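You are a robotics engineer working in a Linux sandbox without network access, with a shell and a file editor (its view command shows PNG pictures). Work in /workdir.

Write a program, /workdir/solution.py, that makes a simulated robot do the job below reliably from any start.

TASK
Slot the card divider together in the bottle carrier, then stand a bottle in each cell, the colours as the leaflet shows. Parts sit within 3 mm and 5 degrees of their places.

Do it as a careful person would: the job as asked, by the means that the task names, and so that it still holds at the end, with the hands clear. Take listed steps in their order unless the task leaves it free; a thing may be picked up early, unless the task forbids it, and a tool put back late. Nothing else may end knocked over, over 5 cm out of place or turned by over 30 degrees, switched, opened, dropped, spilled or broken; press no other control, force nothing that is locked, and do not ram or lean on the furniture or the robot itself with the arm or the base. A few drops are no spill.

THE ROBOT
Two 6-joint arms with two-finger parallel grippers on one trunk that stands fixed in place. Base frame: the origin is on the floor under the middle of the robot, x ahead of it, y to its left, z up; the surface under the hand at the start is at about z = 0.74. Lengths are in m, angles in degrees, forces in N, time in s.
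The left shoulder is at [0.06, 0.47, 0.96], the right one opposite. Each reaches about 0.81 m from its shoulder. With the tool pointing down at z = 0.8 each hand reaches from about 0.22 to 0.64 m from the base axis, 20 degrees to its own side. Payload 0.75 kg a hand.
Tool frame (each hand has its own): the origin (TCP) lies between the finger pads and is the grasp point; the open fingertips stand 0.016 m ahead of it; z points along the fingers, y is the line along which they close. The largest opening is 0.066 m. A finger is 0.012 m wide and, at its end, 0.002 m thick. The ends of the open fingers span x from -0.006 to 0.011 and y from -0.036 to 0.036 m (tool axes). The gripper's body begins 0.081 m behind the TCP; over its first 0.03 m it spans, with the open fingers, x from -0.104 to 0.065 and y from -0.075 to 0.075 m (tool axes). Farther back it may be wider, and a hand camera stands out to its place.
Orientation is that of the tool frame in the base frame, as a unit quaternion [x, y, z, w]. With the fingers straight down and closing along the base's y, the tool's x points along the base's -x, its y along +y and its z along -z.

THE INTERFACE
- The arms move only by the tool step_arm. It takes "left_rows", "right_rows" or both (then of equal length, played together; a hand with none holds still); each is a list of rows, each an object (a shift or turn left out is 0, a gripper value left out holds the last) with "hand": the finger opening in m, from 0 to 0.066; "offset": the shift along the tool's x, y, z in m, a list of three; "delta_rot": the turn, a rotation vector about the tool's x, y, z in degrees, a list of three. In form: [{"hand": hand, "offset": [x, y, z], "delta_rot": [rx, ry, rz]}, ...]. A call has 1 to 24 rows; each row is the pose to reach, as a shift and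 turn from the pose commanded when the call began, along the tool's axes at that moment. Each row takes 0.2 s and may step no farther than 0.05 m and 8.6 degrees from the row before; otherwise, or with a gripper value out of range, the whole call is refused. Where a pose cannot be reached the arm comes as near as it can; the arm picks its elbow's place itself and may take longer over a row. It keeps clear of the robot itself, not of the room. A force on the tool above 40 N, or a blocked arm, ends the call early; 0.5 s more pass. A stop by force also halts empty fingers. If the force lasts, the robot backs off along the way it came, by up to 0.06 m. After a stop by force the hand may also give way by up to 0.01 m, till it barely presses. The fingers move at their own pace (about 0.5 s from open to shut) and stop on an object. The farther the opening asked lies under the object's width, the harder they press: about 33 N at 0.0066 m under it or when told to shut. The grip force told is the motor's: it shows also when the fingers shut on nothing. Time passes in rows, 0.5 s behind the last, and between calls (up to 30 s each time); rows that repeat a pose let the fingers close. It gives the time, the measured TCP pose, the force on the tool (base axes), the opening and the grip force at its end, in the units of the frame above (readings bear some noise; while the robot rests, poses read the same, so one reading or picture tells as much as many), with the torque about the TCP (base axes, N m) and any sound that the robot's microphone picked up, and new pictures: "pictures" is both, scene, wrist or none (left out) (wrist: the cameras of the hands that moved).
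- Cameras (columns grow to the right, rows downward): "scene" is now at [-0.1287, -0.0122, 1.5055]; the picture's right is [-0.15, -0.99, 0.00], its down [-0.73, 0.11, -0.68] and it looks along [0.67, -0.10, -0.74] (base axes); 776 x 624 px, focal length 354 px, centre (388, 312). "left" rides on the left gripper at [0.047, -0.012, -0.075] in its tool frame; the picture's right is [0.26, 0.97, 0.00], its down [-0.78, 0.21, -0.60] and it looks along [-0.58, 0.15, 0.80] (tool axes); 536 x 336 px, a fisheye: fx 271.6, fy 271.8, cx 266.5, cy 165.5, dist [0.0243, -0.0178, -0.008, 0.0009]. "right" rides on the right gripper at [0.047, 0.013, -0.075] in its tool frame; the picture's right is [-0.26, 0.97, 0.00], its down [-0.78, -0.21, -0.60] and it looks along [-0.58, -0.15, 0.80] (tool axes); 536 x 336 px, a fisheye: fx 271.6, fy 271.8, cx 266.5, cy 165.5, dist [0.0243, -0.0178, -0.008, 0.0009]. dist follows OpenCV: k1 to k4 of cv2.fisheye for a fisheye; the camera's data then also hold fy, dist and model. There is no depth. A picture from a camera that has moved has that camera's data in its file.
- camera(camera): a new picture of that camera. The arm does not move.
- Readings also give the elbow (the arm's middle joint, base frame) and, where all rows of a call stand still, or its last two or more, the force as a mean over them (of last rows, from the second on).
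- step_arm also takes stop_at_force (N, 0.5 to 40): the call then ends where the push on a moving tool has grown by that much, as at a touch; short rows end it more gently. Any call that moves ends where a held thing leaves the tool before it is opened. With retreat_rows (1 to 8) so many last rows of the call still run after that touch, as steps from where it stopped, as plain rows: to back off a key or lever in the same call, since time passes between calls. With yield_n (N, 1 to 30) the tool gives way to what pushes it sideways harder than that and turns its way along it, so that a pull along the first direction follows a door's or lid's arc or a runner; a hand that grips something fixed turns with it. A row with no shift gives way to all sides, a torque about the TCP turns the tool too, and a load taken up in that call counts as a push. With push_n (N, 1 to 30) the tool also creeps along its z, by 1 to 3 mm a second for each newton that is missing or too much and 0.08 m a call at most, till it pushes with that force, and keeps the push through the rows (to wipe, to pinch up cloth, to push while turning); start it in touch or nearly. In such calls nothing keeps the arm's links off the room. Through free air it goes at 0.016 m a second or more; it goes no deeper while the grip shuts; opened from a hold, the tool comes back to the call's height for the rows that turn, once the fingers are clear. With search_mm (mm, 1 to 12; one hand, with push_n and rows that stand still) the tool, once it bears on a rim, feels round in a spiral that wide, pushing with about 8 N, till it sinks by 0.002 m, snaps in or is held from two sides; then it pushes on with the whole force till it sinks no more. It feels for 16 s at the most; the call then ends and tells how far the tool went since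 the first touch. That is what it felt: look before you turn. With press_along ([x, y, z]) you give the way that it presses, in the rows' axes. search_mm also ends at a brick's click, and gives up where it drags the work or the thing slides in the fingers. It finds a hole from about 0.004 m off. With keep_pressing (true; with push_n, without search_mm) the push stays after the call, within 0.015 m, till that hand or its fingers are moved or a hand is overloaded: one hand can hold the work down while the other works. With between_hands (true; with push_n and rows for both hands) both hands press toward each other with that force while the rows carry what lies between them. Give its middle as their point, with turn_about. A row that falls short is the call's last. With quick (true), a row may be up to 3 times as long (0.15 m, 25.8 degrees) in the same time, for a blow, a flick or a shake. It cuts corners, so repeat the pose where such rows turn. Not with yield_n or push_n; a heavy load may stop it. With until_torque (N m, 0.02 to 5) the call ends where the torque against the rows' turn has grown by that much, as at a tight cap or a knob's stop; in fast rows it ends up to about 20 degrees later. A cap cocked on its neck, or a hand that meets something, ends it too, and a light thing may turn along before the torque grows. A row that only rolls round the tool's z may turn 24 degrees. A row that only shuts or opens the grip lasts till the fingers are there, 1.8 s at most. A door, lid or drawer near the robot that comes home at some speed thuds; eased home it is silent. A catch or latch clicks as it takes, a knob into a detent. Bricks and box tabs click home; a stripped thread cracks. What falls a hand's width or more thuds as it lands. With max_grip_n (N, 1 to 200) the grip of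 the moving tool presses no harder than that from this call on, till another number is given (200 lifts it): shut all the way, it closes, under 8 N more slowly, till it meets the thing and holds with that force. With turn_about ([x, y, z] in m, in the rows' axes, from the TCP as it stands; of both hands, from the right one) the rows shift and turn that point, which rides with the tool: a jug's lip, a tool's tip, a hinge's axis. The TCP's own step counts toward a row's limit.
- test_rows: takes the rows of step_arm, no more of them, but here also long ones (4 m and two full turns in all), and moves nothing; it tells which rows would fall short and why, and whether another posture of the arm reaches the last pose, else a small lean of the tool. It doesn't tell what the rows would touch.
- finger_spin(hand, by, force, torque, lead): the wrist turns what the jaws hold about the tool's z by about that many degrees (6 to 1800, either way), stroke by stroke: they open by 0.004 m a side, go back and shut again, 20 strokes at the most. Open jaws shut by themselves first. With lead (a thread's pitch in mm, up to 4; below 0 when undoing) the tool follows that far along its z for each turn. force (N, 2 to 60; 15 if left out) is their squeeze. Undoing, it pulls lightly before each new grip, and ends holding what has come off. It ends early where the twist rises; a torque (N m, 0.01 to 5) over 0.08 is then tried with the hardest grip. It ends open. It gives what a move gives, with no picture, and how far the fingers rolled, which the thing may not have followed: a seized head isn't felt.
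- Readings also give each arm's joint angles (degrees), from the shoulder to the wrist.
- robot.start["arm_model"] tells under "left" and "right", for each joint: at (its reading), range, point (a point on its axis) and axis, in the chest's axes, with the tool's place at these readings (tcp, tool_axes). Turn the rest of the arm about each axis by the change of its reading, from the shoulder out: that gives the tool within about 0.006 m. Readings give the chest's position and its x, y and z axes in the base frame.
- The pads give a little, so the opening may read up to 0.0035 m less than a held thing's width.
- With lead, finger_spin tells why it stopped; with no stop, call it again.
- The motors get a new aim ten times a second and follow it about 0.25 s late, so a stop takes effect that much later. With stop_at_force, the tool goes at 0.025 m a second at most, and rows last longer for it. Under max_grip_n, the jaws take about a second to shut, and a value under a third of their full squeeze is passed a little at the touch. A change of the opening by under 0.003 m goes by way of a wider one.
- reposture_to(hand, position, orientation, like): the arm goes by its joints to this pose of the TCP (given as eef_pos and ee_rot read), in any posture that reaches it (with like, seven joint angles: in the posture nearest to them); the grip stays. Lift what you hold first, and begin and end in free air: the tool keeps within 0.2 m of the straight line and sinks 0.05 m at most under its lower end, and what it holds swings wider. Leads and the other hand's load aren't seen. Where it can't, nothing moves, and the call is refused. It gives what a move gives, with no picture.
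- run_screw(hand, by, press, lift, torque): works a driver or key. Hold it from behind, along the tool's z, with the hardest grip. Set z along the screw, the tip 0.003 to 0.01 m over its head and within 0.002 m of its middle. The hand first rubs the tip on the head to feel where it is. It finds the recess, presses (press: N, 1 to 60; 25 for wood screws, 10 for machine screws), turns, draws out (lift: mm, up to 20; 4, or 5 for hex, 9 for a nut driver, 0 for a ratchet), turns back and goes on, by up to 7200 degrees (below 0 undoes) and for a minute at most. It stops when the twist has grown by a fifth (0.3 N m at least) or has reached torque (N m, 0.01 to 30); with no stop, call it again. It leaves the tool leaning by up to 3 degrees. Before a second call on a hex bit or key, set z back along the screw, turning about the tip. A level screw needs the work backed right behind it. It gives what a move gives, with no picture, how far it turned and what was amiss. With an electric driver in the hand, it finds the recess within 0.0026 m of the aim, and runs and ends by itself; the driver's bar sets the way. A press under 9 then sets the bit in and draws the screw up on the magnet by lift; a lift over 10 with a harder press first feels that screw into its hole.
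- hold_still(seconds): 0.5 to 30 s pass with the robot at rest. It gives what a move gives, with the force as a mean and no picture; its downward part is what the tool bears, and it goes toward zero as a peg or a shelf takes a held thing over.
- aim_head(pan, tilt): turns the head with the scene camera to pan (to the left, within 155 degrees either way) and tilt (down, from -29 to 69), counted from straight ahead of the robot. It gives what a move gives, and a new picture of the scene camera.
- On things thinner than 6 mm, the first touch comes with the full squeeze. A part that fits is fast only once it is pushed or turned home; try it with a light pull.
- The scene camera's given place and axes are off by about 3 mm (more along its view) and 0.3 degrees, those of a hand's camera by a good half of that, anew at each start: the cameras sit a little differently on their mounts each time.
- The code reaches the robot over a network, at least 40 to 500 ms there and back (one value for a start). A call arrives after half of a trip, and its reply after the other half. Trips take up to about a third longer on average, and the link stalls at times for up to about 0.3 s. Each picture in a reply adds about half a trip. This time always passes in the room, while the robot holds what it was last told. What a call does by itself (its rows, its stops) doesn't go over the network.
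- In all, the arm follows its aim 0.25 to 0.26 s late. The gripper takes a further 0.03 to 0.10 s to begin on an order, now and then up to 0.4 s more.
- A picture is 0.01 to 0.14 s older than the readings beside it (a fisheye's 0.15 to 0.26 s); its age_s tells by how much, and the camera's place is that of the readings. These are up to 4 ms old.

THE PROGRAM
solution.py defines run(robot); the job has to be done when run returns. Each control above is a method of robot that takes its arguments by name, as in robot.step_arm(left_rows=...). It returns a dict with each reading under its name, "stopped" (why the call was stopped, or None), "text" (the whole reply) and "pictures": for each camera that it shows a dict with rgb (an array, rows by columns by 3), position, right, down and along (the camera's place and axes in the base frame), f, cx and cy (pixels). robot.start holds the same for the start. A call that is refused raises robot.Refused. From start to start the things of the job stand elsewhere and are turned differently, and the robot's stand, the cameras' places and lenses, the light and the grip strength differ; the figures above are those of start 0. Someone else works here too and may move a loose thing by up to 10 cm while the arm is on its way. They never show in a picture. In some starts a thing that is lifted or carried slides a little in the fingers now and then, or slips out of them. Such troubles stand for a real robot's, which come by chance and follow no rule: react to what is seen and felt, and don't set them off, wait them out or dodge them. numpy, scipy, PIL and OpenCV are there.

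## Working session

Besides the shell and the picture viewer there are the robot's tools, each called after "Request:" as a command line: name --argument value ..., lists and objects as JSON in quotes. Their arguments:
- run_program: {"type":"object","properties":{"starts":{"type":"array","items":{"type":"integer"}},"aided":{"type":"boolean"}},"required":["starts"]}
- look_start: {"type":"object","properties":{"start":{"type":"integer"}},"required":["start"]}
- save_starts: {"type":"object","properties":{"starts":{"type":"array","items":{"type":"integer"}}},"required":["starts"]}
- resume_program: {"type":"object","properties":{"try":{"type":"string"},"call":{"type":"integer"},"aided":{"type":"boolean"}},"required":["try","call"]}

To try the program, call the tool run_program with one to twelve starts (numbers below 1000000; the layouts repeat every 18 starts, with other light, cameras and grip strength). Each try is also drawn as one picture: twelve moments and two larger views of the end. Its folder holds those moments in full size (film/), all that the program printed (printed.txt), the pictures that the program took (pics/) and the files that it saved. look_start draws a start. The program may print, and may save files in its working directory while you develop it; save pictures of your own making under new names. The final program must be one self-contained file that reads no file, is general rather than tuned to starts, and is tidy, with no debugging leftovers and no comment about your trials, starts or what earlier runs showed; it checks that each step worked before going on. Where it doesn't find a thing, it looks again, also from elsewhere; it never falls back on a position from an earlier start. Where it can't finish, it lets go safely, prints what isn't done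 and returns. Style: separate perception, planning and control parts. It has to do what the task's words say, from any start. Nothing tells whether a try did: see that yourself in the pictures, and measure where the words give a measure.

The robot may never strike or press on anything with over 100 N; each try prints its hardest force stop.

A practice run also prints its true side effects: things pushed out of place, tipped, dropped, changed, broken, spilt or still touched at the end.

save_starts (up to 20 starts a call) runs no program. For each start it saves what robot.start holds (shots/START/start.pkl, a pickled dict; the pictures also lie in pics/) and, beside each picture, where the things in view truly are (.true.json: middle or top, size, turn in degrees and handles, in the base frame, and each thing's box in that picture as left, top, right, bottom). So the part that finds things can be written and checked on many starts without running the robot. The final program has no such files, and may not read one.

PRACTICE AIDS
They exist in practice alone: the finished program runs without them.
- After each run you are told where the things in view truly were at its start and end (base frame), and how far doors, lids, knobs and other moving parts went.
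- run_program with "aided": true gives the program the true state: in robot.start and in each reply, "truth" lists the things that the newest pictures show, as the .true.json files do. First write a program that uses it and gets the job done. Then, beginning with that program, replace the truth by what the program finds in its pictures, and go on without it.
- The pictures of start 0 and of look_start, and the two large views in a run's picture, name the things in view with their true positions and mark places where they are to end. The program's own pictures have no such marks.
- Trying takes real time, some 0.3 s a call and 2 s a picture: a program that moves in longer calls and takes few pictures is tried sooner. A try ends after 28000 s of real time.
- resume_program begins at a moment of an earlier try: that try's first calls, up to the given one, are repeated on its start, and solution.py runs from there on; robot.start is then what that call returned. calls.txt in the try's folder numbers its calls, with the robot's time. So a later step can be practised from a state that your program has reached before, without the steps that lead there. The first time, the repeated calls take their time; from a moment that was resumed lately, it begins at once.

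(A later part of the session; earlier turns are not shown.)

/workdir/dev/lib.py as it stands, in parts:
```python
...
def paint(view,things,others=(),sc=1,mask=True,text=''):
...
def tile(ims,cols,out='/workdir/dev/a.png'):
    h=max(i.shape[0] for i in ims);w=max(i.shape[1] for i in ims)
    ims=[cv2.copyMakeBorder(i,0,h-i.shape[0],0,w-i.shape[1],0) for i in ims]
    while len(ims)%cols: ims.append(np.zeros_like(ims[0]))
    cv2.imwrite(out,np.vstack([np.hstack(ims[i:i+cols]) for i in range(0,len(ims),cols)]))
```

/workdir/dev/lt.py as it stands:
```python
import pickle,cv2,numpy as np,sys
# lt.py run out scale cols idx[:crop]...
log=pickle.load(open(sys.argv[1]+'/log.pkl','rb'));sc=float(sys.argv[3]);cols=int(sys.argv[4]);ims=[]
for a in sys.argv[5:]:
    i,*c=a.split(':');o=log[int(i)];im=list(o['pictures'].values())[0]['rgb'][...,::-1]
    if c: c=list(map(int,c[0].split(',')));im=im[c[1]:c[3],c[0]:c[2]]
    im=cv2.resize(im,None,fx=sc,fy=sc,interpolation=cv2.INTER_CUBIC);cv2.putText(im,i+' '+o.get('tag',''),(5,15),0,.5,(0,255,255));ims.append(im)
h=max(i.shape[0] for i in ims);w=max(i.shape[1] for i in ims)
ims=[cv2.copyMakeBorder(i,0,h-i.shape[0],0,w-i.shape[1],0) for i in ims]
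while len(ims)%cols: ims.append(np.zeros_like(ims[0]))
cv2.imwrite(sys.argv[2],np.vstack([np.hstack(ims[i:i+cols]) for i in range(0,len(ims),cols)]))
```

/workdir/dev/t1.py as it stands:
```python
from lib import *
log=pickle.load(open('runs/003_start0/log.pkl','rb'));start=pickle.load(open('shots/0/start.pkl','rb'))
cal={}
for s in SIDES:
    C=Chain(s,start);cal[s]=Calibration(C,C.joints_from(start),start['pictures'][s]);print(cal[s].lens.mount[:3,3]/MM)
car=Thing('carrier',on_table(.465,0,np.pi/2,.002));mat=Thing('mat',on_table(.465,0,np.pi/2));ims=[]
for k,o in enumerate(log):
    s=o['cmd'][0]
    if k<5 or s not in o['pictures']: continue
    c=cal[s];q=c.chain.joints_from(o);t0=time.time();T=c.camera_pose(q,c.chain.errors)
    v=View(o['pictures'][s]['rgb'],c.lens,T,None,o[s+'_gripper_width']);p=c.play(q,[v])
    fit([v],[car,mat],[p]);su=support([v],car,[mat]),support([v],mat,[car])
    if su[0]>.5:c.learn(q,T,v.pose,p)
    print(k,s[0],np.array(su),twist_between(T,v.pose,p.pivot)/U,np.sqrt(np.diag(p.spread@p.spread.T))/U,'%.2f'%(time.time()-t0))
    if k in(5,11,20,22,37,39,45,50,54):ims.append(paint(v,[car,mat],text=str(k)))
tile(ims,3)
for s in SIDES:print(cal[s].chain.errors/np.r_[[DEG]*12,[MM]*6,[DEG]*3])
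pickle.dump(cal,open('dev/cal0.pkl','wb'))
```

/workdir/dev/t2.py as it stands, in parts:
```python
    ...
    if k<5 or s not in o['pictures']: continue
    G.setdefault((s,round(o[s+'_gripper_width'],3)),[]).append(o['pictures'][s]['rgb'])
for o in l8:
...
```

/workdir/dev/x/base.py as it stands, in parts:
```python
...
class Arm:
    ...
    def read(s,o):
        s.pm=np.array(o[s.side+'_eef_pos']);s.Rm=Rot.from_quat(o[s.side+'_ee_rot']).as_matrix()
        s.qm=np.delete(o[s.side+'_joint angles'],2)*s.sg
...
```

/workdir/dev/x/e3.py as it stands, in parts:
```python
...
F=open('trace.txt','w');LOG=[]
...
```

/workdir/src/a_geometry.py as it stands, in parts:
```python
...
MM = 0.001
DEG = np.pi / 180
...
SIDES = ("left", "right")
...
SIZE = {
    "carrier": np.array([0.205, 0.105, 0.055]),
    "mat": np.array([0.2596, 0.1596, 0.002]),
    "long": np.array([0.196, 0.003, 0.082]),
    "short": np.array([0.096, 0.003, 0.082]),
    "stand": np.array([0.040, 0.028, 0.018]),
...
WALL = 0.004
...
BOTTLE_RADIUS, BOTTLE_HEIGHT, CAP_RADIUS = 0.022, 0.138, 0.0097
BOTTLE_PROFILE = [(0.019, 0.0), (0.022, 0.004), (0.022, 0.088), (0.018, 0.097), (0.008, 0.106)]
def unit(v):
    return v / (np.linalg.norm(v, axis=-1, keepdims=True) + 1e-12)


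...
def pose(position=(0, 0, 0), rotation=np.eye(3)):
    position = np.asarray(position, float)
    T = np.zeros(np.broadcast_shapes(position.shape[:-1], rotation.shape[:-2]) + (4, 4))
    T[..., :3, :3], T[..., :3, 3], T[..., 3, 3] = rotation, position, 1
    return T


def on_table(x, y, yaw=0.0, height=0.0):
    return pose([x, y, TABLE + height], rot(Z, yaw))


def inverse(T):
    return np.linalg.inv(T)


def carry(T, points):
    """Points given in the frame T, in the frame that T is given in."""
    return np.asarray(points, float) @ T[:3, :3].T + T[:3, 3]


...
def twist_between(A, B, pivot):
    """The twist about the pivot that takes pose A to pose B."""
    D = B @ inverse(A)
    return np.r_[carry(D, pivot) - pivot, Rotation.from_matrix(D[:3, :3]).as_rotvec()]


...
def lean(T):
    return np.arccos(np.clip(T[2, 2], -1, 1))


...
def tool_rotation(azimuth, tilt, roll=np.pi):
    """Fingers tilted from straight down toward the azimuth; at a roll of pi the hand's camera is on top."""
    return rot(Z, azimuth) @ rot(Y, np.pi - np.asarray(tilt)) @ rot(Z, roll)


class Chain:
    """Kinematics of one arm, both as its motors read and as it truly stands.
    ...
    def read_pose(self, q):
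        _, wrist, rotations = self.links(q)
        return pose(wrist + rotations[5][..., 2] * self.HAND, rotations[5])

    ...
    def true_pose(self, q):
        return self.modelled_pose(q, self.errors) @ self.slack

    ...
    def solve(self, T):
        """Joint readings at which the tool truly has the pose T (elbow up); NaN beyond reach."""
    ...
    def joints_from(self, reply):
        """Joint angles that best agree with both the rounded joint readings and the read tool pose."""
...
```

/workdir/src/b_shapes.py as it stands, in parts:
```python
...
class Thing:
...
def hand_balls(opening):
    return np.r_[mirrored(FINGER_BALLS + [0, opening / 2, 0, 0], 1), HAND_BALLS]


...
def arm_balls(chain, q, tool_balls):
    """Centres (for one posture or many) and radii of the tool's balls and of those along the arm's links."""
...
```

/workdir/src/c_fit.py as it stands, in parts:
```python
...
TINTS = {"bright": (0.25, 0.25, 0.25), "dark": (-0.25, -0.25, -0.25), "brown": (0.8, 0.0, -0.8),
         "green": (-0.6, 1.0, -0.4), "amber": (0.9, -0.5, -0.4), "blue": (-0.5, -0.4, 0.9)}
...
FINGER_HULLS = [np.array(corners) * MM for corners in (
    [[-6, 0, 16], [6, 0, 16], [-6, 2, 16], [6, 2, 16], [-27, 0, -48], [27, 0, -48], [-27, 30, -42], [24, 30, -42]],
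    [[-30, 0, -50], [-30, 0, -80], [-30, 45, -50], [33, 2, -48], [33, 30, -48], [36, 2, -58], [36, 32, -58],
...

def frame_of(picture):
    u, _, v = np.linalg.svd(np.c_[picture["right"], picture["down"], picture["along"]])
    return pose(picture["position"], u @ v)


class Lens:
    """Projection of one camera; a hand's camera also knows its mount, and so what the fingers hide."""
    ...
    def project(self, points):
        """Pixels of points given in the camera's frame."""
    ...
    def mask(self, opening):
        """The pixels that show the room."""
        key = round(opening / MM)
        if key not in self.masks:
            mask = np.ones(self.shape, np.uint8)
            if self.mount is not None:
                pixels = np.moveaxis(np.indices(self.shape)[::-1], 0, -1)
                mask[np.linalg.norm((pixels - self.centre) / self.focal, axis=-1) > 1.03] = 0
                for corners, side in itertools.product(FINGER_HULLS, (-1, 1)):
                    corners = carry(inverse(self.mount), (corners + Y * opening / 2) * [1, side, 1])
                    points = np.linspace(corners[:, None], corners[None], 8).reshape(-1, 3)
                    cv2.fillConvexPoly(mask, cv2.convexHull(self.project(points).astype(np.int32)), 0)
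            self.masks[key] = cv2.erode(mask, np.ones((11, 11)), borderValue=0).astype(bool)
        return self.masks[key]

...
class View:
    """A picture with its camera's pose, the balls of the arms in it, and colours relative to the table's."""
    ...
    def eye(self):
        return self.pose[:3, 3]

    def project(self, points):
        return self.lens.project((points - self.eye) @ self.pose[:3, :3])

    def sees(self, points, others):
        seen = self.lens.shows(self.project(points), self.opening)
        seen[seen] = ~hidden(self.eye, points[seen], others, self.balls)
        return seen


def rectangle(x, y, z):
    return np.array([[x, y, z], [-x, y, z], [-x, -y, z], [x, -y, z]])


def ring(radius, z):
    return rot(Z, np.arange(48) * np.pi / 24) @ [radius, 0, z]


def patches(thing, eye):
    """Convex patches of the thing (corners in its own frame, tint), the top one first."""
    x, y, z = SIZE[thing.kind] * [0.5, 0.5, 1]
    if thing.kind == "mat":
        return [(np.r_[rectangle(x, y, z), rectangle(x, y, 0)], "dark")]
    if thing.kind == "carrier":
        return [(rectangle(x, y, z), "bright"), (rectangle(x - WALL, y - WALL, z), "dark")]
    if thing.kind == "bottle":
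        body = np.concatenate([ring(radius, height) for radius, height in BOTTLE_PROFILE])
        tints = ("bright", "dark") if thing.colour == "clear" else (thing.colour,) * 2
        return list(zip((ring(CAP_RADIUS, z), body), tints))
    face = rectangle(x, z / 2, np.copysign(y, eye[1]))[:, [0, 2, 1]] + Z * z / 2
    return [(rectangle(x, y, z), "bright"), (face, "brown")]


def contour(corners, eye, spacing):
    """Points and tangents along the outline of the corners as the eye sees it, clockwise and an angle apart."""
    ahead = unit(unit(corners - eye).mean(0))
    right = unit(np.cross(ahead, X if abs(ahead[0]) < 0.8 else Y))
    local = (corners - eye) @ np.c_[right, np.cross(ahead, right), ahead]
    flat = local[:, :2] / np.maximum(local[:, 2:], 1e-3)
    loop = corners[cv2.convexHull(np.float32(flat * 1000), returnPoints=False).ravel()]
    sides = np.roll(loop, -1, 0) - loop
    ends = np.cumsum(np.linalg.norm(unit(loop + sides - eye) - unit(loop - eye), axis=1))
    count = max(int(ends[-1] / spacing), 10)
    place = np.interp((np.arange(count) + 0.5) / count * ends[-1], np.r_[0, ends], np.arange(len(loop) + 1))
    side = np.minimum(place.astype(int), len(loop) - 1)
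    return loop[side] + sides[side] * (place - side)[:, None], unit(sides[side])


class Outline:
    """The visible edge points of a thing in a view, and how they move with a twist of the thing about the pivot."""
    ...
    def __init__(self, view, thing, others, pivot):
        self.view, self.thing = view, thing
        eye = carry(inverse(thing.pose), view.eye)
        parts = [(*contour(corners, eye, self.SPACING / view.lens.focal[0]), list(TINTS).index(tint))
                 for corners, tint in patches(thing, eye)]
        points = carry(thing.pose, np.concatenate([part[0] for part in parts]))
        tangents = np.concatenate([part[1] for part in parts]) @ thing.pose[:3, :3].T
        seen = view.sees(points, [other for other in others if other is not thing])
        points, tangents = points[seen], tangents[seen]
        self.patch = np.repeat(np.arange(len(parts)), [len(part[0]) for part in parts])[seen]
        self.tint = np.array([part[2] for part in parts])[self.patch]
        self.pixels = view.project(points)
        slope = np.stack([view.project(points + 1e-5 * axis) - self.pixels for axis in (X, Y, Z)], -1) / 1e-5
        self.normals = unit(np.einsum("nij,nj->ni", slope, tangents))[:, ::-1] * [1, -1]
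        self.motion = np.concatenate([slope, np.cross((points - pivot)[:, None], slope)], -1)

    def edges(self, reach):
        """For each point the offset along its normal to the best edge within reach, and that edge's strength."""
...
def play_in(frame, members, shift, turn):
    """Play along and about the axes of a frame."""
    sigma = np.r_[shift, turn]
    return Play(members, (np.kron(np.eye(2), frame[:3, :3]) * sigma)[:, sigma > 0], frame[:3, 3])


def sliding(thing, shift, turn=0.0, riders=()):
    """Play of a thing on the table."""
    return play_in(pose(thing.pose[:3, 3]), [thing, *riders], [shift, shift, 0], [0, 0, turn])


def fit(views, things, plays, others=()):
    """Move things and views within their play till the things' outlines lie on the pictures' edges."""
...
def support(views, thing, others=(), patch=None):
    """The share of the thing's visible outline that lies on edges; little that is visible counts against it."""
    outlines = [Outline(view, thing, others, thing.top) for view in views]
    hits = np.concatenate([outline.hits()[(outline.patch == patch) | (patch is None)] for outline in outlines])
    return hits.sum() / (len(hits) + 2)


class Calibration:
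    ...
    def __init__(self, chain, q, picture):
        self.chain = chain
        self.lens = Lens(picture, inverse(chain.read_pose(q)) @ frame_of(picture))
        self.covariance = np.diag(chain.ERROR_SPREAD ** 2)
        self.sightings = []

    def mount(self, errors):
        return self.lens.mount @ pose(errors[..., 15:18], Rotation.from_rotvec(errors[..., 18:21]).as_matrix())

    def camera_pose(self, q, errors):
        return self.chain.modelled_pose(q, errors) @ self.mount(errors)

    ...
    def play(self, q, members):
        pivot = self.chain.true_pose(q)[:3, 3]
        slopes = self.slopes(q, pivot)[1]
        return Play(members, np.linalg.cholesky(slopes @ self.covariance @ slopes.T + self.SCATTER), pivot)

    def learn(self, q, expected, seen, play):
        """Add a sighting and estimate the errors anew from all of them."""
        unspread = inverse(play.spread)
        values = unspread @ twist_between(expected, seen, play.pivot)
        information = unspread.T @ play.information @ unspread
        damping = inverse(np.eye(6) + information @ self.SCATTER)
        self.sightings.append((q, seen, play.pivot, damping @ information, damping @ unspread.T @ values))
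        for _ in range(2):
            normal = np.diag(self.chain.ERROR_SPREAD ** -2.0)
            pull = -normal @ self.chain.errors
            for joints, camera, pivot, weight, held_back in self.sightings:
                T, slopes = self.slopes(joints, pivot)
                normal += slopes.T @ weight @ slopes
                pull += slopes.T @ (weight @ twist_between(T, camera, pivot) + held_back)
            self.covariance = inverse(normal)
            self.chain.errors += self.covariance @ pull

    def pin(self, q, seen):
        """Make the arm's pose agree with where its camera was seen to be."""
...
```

View /workdir/dev/a.png

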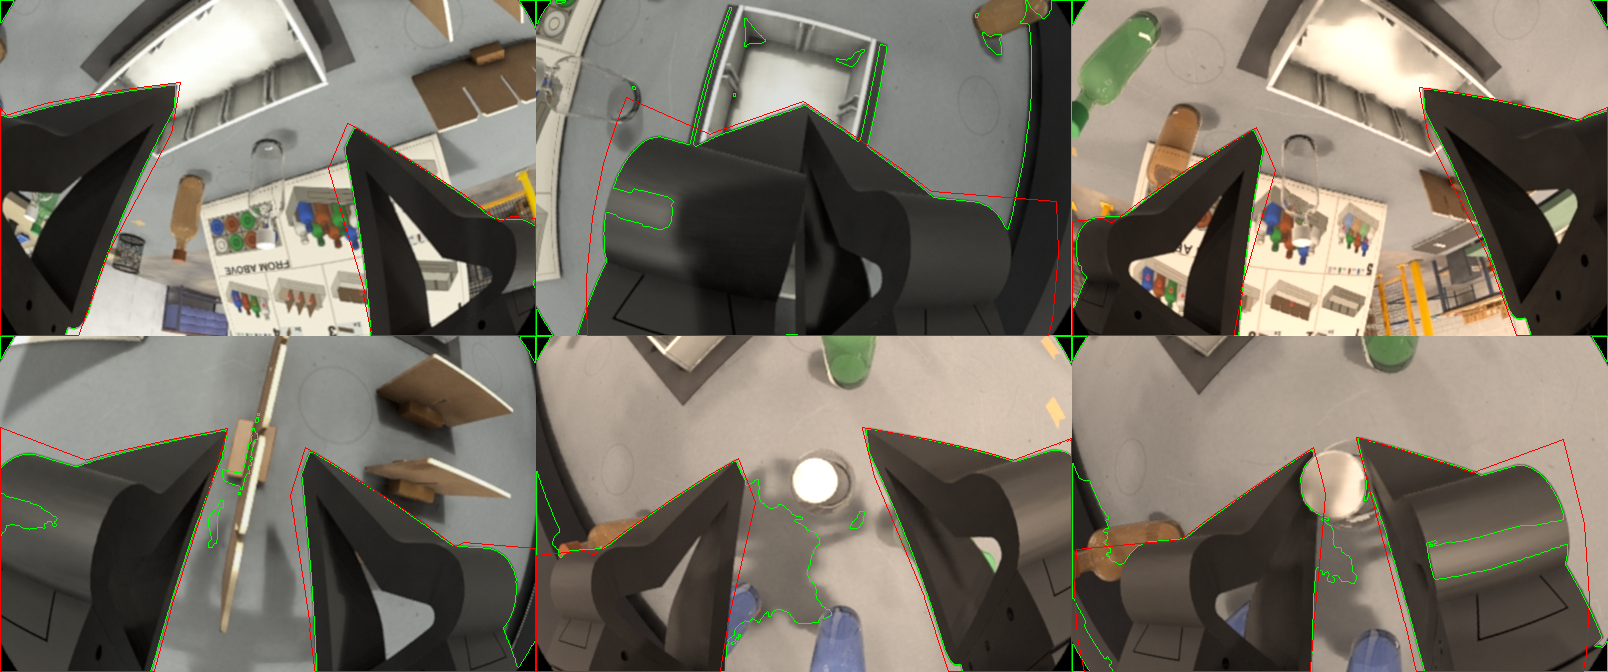

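```bash
cd /workdir && python3 - <<'E'
s=open('src/c_fit.py').read()
a=s.index("    [[-6, 0, 16], [6, 0, 16]");b=s.index("def frame_of")
s=s[:a]+'''    [[-4, 1, 18], [6, 0, 18], [-18, 4, -42], [18, 4, -50], [-22, 30, -46], [22, 26, -46]],
    [[-19, 4, -38], [-22, 7, -78], [-20, 36, -50], [27, 10, -48], [23, 28, -50], [27, 6, -58], [31, 26, -58],
     [30, 7, -82], [14, 28, -76]])]


'''+s[b:]
s=s.replace("np.ones((11, 11))","np.ones((9, 9))")
s=s.replace('''        self.lens = Lens(picture, inverse(chain.read_pose(q)) @ frame_of(picture))
''','''        self.given_mount = inverse(chain.read_pose(q)) @ frame_of(picture)
        self.lens = Lens(picture, self.given_mount)
''').replace("return self.lens.mount @ pose(","return self.given_mount @ pose(")
s=s.replace('''            self.chain.errors += self.covariance @ pull
''','''            self.chain.errors += self.covariance @ pull
        self.lens.mount, self.lens.masks = self.mount(self.chain.errors), {}
''')
open('src/c_fit.py','w').write(s)
E
sed -i 's/    if k<5 or s not in o\[.pictures.\]: continue/    if k<5 or s not in o["pictures"] or 22<k<36: continue\n    print(carry(inverse(cal[s].chain.read_pose(cal[s].chain.joints_from(o))),o["pictures"][s]["position"])\/MM,end=" ")/' dev/t1.py; python3 dev/t1.py | cut -c1-30 | head -12 | tr '\n' ' '
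cat > dev/t3.py <<'E'
from lib import *
cal=pickle.load(open('dev/cal0.pkl','rb'));log=pickle.load(open('runs/008_start0/log.pkl','rb'));start=pickle.load(open('shots/0/start.pkl','rb'))
zero={s:Chain(s,start) for s in SIDES};old={s:Chain(s,start) for s in SIDES}
old['left'].errors[:15]=np.r_[np.array([-1.25,-.14,-1.39,4,-2.8,-2.52,0,.05,.46,-.5,-.38,0])*DEG,np.array([-7.64,-2.75,-.68])*MM]
old['right'].errors[:15]=np.r_[np.array([-1.13,.27,-1.68,3.12,-2.41,-5.04,0,-.02,.43,.05,-.26,0])*DEG,np.array([-9.51,-1.96,3.05])*MM]
def mk(o,op):
    s,p=list(o['pictures'].items())[0]
    B=[arm_balls(old[a],old[a].solve(o['T'][a]),hand_balls(op[a])) for a in SIDES if a!=s];B=[np.concatenate(x) for x in zip(*B)]
    if s=='scene':return View(p['rgb'],Lens(p),frame_of(p),B)
    c=cal[s];q=zero[s].solve(frame_of(p)@inverse(c.given_mount));v=View(p['rgb'],c.lens,c.camera_pose(q,c.chain.errors),B,op[s]);v.q=q;v.cal=c;return v
mat=Thing('mat',on_table(.465,0,np.pi/2));ims=[];oth=[]
for i,kind,off,tilt in((5,'long',-.025,35),(17,'short',-.028,35),(20,'short',-.028,35),(32,'short',-.03,50),(35,'short',-.03,50),(47,'short',-.028,35)):
    op=dict(left=.002,right=.066);a,b=mk(log[i],op),mk(log[i+1],op);car=Thing('carrier',on_table(.465,0,np.pi/2,.002))
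    T=a.cal.chain.true_pose(a.q);st=Thing(kind,T@inverse(pose([off,0,.072],tool_rotation(0,tilt*DEG))));S0=st.pose;t0=time.time();A0=a.pose
    fit([a,b],[car,mat,st],[sliding(car,.003,1*DEG),b.cal.play(b.q,[b]),a.cal.play(a.q,[a,st]),play_in(T,[st],[.004,.0015,.004],np.array([.5,3,.5])*DEG)],oth)
    tr=[t for t in log[i]['truth'] if t['centre'][2]>.835 and 'strip' in t['name']][0];tc=[t for t in log[i]['truth'] if 'carrier' in t['name']][0]
    print(i,np.array([support([v],t,[car,mat,st]+oth) for v in(a,b) for t in(car,mat,st)]),'err',(carry(st.pose,[0,0,.041])-tr['centre'])/MM,round(lean(st.pose)/DEG,1),tr['tilt'],'car',(car.pose[:2,3]-tc['centre'][:2])/MM,'inhand',twist_between(a.pose@inverse(A0)@S0,st.pose,T[:3,3])/U,'%.2f'%(time.time()-t0))
    if i in(5,17,32):ims+=[paint(v,[car,mat,st],oth,text=str(i)) for v in(a,b)]
    if i==5:oth.append(Thing('long',on_table(.465,0,np.pi/2,.006)))
    if i==20:oth.append(Thing('short',on_table(.465,0,0,.006)))
oth=[Thing('long',on_table(.469,-.002,91*DEG,.006))]+[Thing('short',on_table(.469,y,1*DEG,z)) for y,z in((-.002,.006),(.048,.006),(-.051,.044))]
for i,col in((64,'clear'),(77,'green'),(90,'green')):
    op=dict(left=.02,right=.017);a=mk(log[i],op);car=Thing('carrier',on_table(.467,0,np.pi/2,.002))
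    T=a.cal.chain.true_pose(a.q);st=Thing('bottle',T@inverse(pose([0,0,.13],tool_rotation(0,35*DEG))),col);S0=st.pose;A0=a.pose
    fit([a],[car,mat,st],[sliding(car,.003,1*DEG),a.cal.play(a.q,[a,st]),play_in(T,[st],[.003,.0015,.003],np.array([1,3,1])*DEG)],oth)
    tr=[t for t in log[i]['truth'] if t['centre'][2]>.89][0];tc=[t for t in log[i]['truth'] if 'carrier' in t['name']][0]
    print(i,np.array([support([a],t,[car,mat,st]+oth) for t in(car,mat,st)]),'err',(carry(st.pose,[0,0,.069])-tr['centre'])/MM,round(lean(st.pose)/DEG,1),tr['tilt'],'car',(car.pose[:2,3]-tc['centre'][:2])/MM,'inhand',twist_between(a.pose@inverse(A0)@S0,st.pose,T[:3,3])/U)
    ims+=[paint(a,[car,mat,st],oth,sc=2)[100:436,260:796]]
v=mk(log[0],dict(left=.066,right=.066));car=Thing('carrier',on_table(.465,0,np.pi/2,.002));fit([v],[car,mat],[v.cal.play(v.q,[v])])
ims+=[paint(v,[Thing('bottle',on_table(.536,-.238),'green'),Thing('bottle',on_table(.443,-.308),'clear')],sc=2)[60:396,:536]]
for i,b in((59,Thing('bottle',on_table(.443,-.308),'clear')),(72,Thing('bottle',on_table(.536,-.238),'green'))):
    v=mk(log[i],dict(left=.066,right=.05));P=b.pose;A0=v.pose;p=v.cal.play(v.q,[v]);fit([v],[b],[p,sliding(b,.008)]);print(i,support([v],b),(b.pose-P)[:3,3]/MM,twist_between(A0,v.pose,p.pivot)/U);ims+=[paint(v,[b],sc=3)[270:606,560:1096]]
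tile(ims,3)
E
python3 dev/t3.py
```

```text
[ 46.77 -11.98 -75.54] [ 46.92  12.26 -75.07] [ 46.95 -12.19 -76.01] 5 l [0. [ 47.05 -12.42 -75.89] 6 l [0. [ 46.92 -12.59 -75.65] 7 l [0. [ 47.65 -13.04 -75.68] 8 l [0. [ 47.4  -12.8  -75.71] 9 l [0. [ 47.53 -12.98 -75.86] 10 l [0 [ 47.44 -12.69 -75.73] 11 l [0 [ 47.49 -12.98 -75.4 ] 12 l [0 [ 46.8  -12.53 -76.05] 13 l [0 [ 47.37 -12.21 -75.99] 14 l [0 5 [0.98 0.97 0.74 0.94 0.96 0.9 ] err [ 0.62 -1.65  0.52] 2.6 2 car [ 0.05 -0.18] inhand [-0.15 -1.32 -2.28 -0.46  0.11  0.11] 0.11
17 [0.95 0.92 0.95 0.99 0.96 0.81] err [-1.79 -0.15 -0.38] 0.3 1 car [-0.4  -0.36] inhand [ 1.07 -0.19  2.86  0.   -0.15  0.13] 0.10
20 [0.94 0.96 0.96 0.98 0.96 0.75] err [-1.73 -0.74  1.08] 5.1 5 car [0.23 0.49] inhand [ 0.72 -0.3   2.45  0.01 -0.25  0.24] 0.10
32 [0.98 0.82 0.98 0.97 0.96 0.77] err [-2.7  -0.84  1.9 ] 0.8 1 car [-0.45  0.58] inhand [ 2.5  -0.37  2.6   0.18 -0.69  0.17] 0.10
35 [0.97 0.81 0.98 0.98 0.96 0.74] err [-0.33  0.33  0.46] 4.4 4 car [-0.35  0.44] inhand [ 4.66 -0.09  3.83 -0.07 -1.13  0.12] 0.10
47 [0.58 0.75 0.93 0.87 0.96 0.85] err [-0.95 -0.46  0.75] 0.7 1 car [-0.21 -0.21] inhand [ 4.66 -0.22  3.17  0.01 -0.6   0.18] 0.10
64 [0.96 0.73 0.56] err [-1.73 -2.26  0.33] 2.2 1 car [-0.15 -0.59] inhand [ 0.32  0.25  4.04 -1.85  0.51 -0.  ]
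77 [0.87 0.71 0.63] err [-0.85 -0.49 -4.21] 0.8 1 car [-0.21 -0.95] inhand [ 0.55  1.3  -0.64 -0.79 -0.13  0.01]
90 [0.86 0.9  0.5 ] err [-0.84 -0.18 -5.3 ] 1.2 1 car [-0.29 -0.28] inhand [ 0.17  0.22 -2.3  -1.51  0.07 -0.01]
59 0.4001717 [ 0.45 -0.71  0.  ] [ 0.01  0.04  0.1   0.02 -0.04  0.  ]
72 0.48254848 [ 1.94 -0.1   0.  ] [ 0.21  0.02  1.27  0.02 -0.11 -0.  ]
```

View /workdir/dev/a.png

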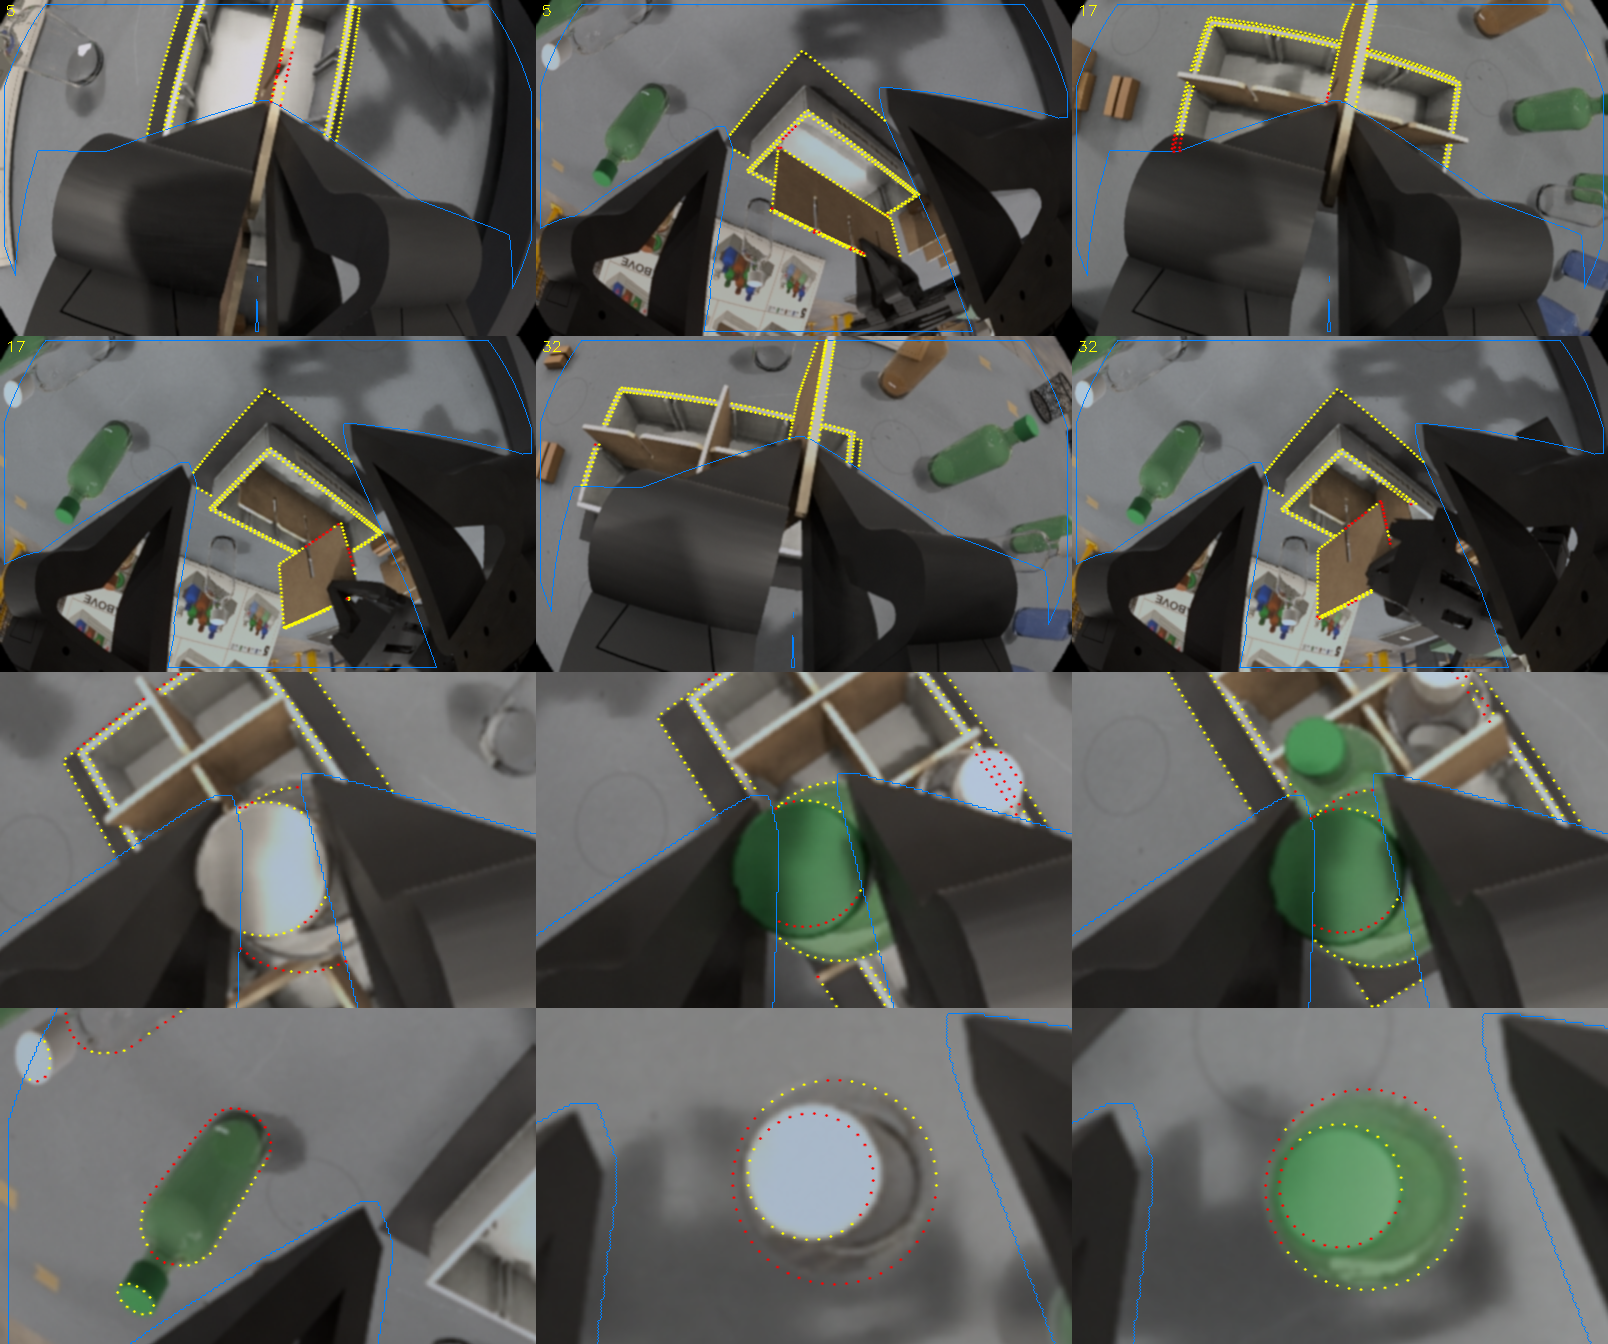

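```bash
cd /workdir && cat > dev/t4.py <<'E'
from lib import *
log=pickle.load(open('runs/003_start0/log.pkl','rb'));start=pickle.load(open('shots/0/start.pkl','rb'))
C=Chain('left',start)
for k,o in enumerate(log[:34]):
    if 'left' not in o['pictures'] or k%2:continue
    R=pose(o['left_eef_pos'],Rotation.from_quat(o['left_ee_rot']).as_matrix());F=frame_of(o['pictures']['left']);q0=np.delete(o['left_joint angles'],2)*DEG*C.signs
    M=inverse(R)@F
    if k==0:M0=M
    print(k,twist_between(M0,M,M0[:3,3])/U,twist_between(C.read_pose(q0),R,R[:3,3])/U,twist_between(C.read_pose(q0),F@inverse(M0),R[:3,3])/U,o['chest position'])
E
python3 dev/t4.py; python3 dev/lt.py runs/008_start0 dev/b.png 4 3 18:210,130,350,300 21:210,130,350,300 33:210,130,350,300
```

```text
Traceback (most recent call last):
  File "/workdir/dev/t4.py", line 9, in <module>
    print(k,twist_between(M0,M,M0[:3,3])/U,twist_between(C.read_pose(q0),R,R[:3,3])/U,twist_between(C.read_pose(q0),F@inverse(M0),R[:3,3])/U,o['chest position'])
                          ^^
NameError: name 'M0' is not defined. Did you mean: 'MM'?
```

View /workdir/dev/b.png

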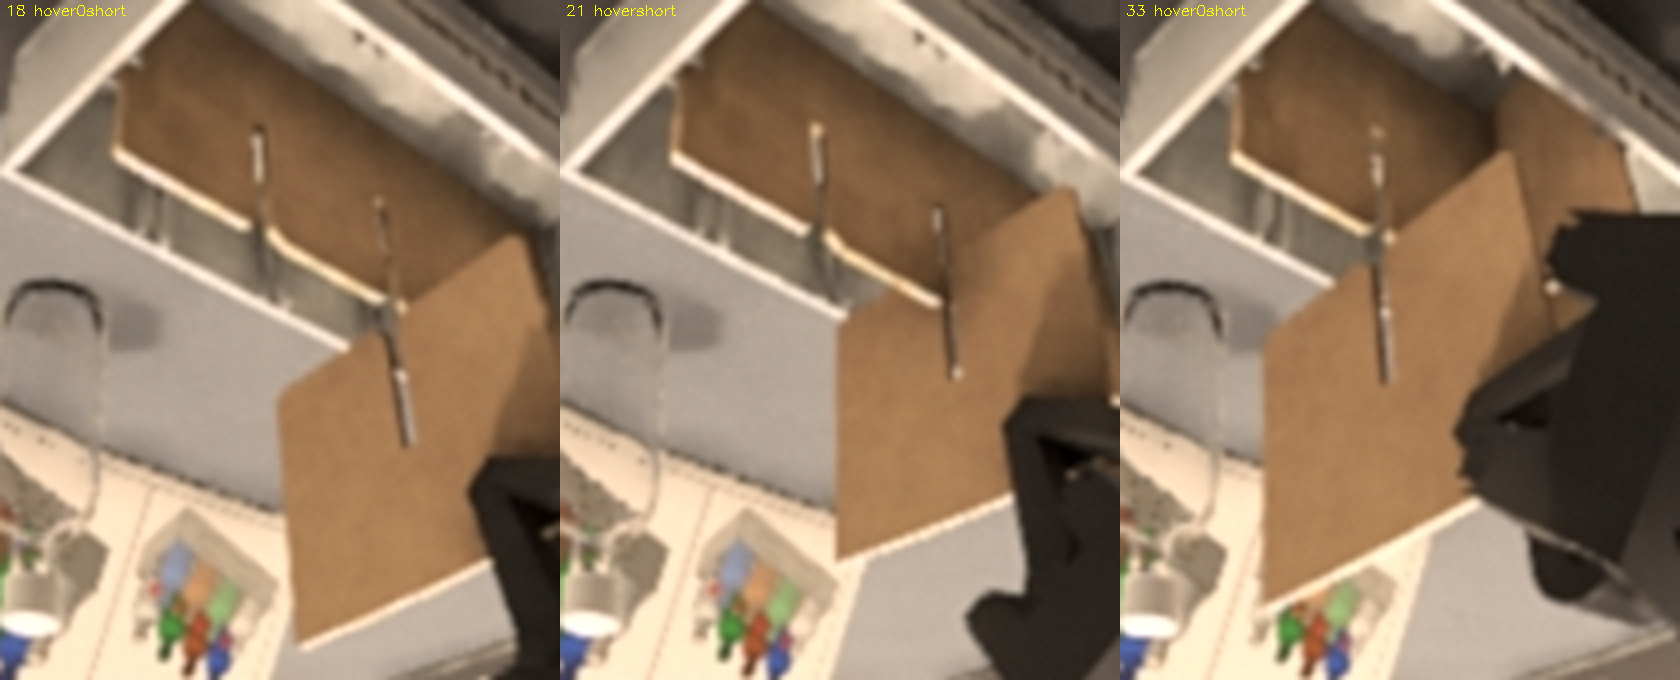

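```bash
cd /workdir && sed -i 's/if k==0:M0=M/if "M0" not in dir():M0=M/' dev/t4.py && python3 dev/t4.py | cut -c1-150; python3 - <<'E'
s=open('src/c_fit.py').read()
a=s.index("def patches");b=s.index("def contour")
s=s[:a]+'''def patches(thing):
    """Convex patches of the thing, the top one first: corners in its own frame, tint, height up to which it counts."""
    x, y, z = SIZE[thing.kind] * [0.5, 0.5, 1]
    block = np.r_[rectangle(x, y, z), rectangle(x, y, 0)]
    if thing.kind == "mat":
        return [(block, "dark", np.inf)]
    if thing.kind == "carrier":
        return [(rectangle(x, y, z), "bright", np.inf), (rectangle(x - WALL, y - WALL, z), "dark", np.inf)]
    if thing.kind == "bottle":
        cap, glass = ("bright", "dark") if thing.colour == "clear" else (thing.colour,) * 2
        return [(ring(CAP_RADIUS, z), cap, np.inf), (BOTTLE_BODY, glass, BOTTLE_PROFILE[-2][1])]
    return [(rectangle(x, y, z), "bright", np.inf), (block, "brown", z - MM)]


'''+s[b:]
s=s.replace('''def patches(thing):''','''BOTTLE_BODY = np.concatenate([ring(radius, height) for radius, height in BOTTLE_PROFILE])


def patches(thing):''')
a=s.index("        parts = [(*contour");b=s.index("        self.pixels = view.project(points)")
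s=s[:a]+'''        parts = []
        for patch, (corners, tint, ceiling) in enumerate(patches(thing)):
            points, tangents = contour(corners, eye, self.SPACING / view.lens.focal[0])
            labels = np.tile([patch, list(TINTS).index(tint)], (len(points), 1))
            part = np.c_[carry(thing.pose, points), tangents @ thing.pose[:3, :3].T, labels]
            parts.append(part[points[:, 2] < ceiling])
        table = np.concatenate(parts)
        table = table[view.sees(table[:, :3], [other for other in others if other is not thing])]
        points, tangents = table[:, :3], table[:, 3:6]
        self.patch, self.tint = table[:, 6:].T.astype(int)
'''+s[b:]
open('src/c_fit.py','w').write(s)
E
cat > dev/t5.py <<'E'
import lib
from lib import *
cal=pickle.load(open('dev/cal0.pkl','rb'));log=pickle.load(open('runs/003_start0/log.pkl','rb'))
car=Thing('carrier',on_table(.465,0,np.pi/2,.002));mat=Thing('mat',on_table(.465,0,np.pi/2));V=[]
for k,o in enumerate(log):
    s=o['cmd'][0]
    if k<5 or s not in o['pictures'] or 22<k<38: continue
    c=cal[s];q=c.chain.joints_from(o);v=View(o['pictures'][s]['rgb'],c.lens,c.camera_pose(q,c.chain.errors),None,o[s+'_gripper_width']);fit([v],[car,mat],[c.play(q,[v])]);v.k=k;V.append(v)
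pickle.dump([(v.k,v.pose) for v in V],open('dev/poses3.pkl','wb'))
ims=[]
for xy in((.536,-.238),(.635,-.168),(.623,-.017),(.262,-.214)):
    P=np.array([*xy,.74]);c=[v for v in V if v.sees(P+np.outer([0,.07,.138],Z),[car]).all()];c.sort(key=lambda v:np.linalg.norm(v.eye-P-.07*Z)**2/np.linalg.norm((v.eye-P)[:2]))
    for v in c[:2 if xy[0]>.3 else 0]:
        r=unit(np.cross(P-v.eye,Z));zz,rr=np.mgrid[.16:-.02:-.0002,-.03:.03:.0002];uv=v.project(P+zz[...,None]*Z+rr[...,None]*r).astype(np.float32)
        im=cv2.remap(np.clip(v.colours*150,0,255).astype(np.uint8)[...,::-1],uv[...,0],uv[...,1],cv2.INTER_CUBIC);im[::50,::5]=(0,0,255);im[::5,::50]=(0,0,255)
        cv2.putText(im,'%.0f'%(np.arctan2((v.eye-P)[2]-.1,np.linalg.norm((v.eye-P)[:2]))/DEG),(5,15),0,.5,(0,255,255));ims.append(im)
tile(ims,6)
from scipy.optimize import minimize
B=[Thing('bottle',on_table(*xy),c) for xy,c in(((.536,-.238),'green'),((.635,-.168),'amber'),((.262,-.214),'amber'),((.623,-.017),'clear'))]
def f(p):
    p=p*MM;lib.CAP_RADIUS=p[0];SIZE['bottle'][2]=p[5]+.138;lib.BOTTLE_PROFILE=[(p[1]-p[2],0),(p[1],p[2]),(p[1],.088+p[3]),(.0165,.098+p[4]),(.008,.106+p[4])];lib.BOTTLE_BODY=np.concatenate([ring(*x) for x in lib.BOTTLE_PROFILE]);t=0
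    for b in B:
        for v in V[::2]:
            o=Outline(v,b,[car],b.top);d,s=o.edges(3);s=s*((o.patch==0)|(b.colour!='clear'))*np.where(o.patch==0,3,1);t+=(s*np.log1p(d**2)).sum()
    return t
p=np.array([10.3,20.5,3,0,0,0.])
for it in range(4):
    f(p)
    for b in B:fit(V,[b],[sliding(b,.002)],[car])
    for i in range(6):
        d=np.eye(6)[i]*(.3 if i<2 else 1);a,m,c=f(p-d),f(p),f(p+d);p=p+d*np.clip((a-c)/max(2*(a+c-2*m),1e-6),-2,2)
    print(p,f(p),[b.pose[:2,3]/MM for b in B])
E
python3 dev/t5.py
```

```text
2 [ 0.  0.  0.  0.  0. -0.] [ 0.01 -0.66  0.06 -0.03 -0.03 -0.  ] [ 0.01 -0.66  0.06 -0.03 -0.03 -0.  ] [0.0002, 0.0001, 0.9601]
4 [ 0.43 -0.22  0.07 -0.07  0.01  0.08] [-0.67  0.06 -0.44  0.01  0.17  0.02] [-0.86  0.43 -0.65  0.02  0.08 -0.04] [0.0002, 0.0001, 0.9601]
6 [ 0.18 -0.22  0.17  0.04 -0.07  0.07] [ 0.16 -0.31  0.46  0.02 -0.    0.01] [ 0.1  -0.66  0.39 -0.01 -0.08 -0.06] [0.0002, 0.0001, 0.9601]
8 [ 0.66 -1.06  0.29 -0.01  0.02  0.01] [ 0.01 -0.07 -0.53 -0.02  0.04  0.07] [ 0.74  0.98 -0.45 -0.03  0.03  0.05] [0.0002, 0.0001, 0.9601]
10 [ 0.33 -1.07  0.05  0.01  0.12 -0.01] [ 0.09 -0.09 -0.07  0.03  0.14 -0.03] [ 0.53  1.    0.22  0.03  0.01 -0.02] [0.0002, 0.0001, 0.9601]
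12 [ 0.43 -1.04  0.61  0.    0.1   0.03] [-0.35 -0.23 -0.16  0.05  0.06  0.  ] [ 0.92  0.28 -0.42  0.02 -0.03 -0.02] [0.0002, 0.0001, 0.9601]
14 [ 0.44 -0.15 -0.05  0.05  0.05  0.07] [ 0.07 -0.45 -0.25 -0.06 -0.06  0.03] [-0.06  0.08 -0.36  0.   -0.04 -0.03] [0.0002, 0.0001, 0.9601]
16 [ 0.59 -0.42  0.12  0.03 -0.01  0.08] [-0.25  0.03  0.17 -0.    0.07 -0.03] [ 0.27 -0.52  0.35  0.   -0.   -0.09] [0.0002, 0.0001, 0.9601]
18 [ 0.09 -0.62 -0.1  -0.09  0.04  0.13] [-0.42 -0.06 -0.53  0.1   0.06  0.09] [ 0.18 -0.1  -0.39  0.06  0.06 -0.06] [0.0002, 0.0001, 0.9601]
20 [ 0.1  -0.91  0.13 -0.04  0.07 -0.  ] [-0.23 -0.1   0.06  0.06  0.02  0.06] [ 0.65 -0.05  0.04 -0.01  0.03  0.04] [0.0002, 0.0001, 0.9601]
22 [ 0.12 -0.81  0.03 -0.03  0.02  0.06] [-0.54 -0.05 -0.26  0.05  0.04  0.01] [ 0.28 -0.2  -0.22  0.03  0.03 -0.05] [0.0002, 0.0001, 0.9601]
24 [ 0.15 -0.82 -0.1   0.06  0.05  0.02] [-0.1   0.25  0.06  0.06  0.08  0.01] [0.82 0.1  0.21 0.01 0.02 0.03] [0.0002, 0.0001, 0.9601]
26 [ 0.17 -0.63 -0.17 -0.06  0.04  0.08] [-0.33 -0.46  0.52  0.01 -0.03  0.04] [ 0.29 -0.54  0.75 -0.03 -0.03 -0.06] [0.0002, 0.0001, 0.9601]
28 [ 0.34 -0.47  0.25  0.04 -0.04  0.11] [-0.13 -0.27 -0.2  -0.02  0.11  0.05] [ 0.49 -0.61 -0.24  0.02  0.01 -0.01] [0.0002, 0.0001, 0.9601]
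30 [ 0.02 -1.08 -0.21 -0.07  0.06  0.06] [-0.54 -0.28 -0.25  0.07  0.04  0.06] [ 0.5  -0.25 -0.06  0.01  0.06 -0.03] [0.0002, 0.0001, 0.9601]
32 [ 0.04 -0.46  0.13  0.01  0.02  0.11] [-0.07 -0.33  0.37 -0.01  0.07  0.07] [ 0.5  -0.45  0.26 -0.03 -0.01 -0.01] [0.0002, 0.0001, 0.9601]
[10.45 21.1   2.86  2.    0.33  0.04] 299.1308383060308 [array([ 536.13, -237.35]), array([ 635.1, -167.7]), array([ 261.52, -214.03]), array([621.9 , -17.21])]
[10.46 20.94  2.08  2.05  2.33 -0.27] 263.3986426792327 [array([ 536.4 , -237.93]), array([ 635.44, -167.98]), array([ 261.  , -214.81]), array([622.48, -17.17])]
[10.53 20.9   1.75  0.05  2.11 -0.43] 250.2780313003626 [array([ 536.51, -238.14]), array([ 635.59, -168.09]), array([ 260.77, -215.07]), array([622.79, -17.23])]
[10.56 20.91  1.53  1.16  1.74 -0.54] 249.70572645179084 [array([ 536.58, -238.3 ]), array([ 635.75, -168.21]), array([ 260.5 , -215.31]), array([622.96, -17.27])]
```

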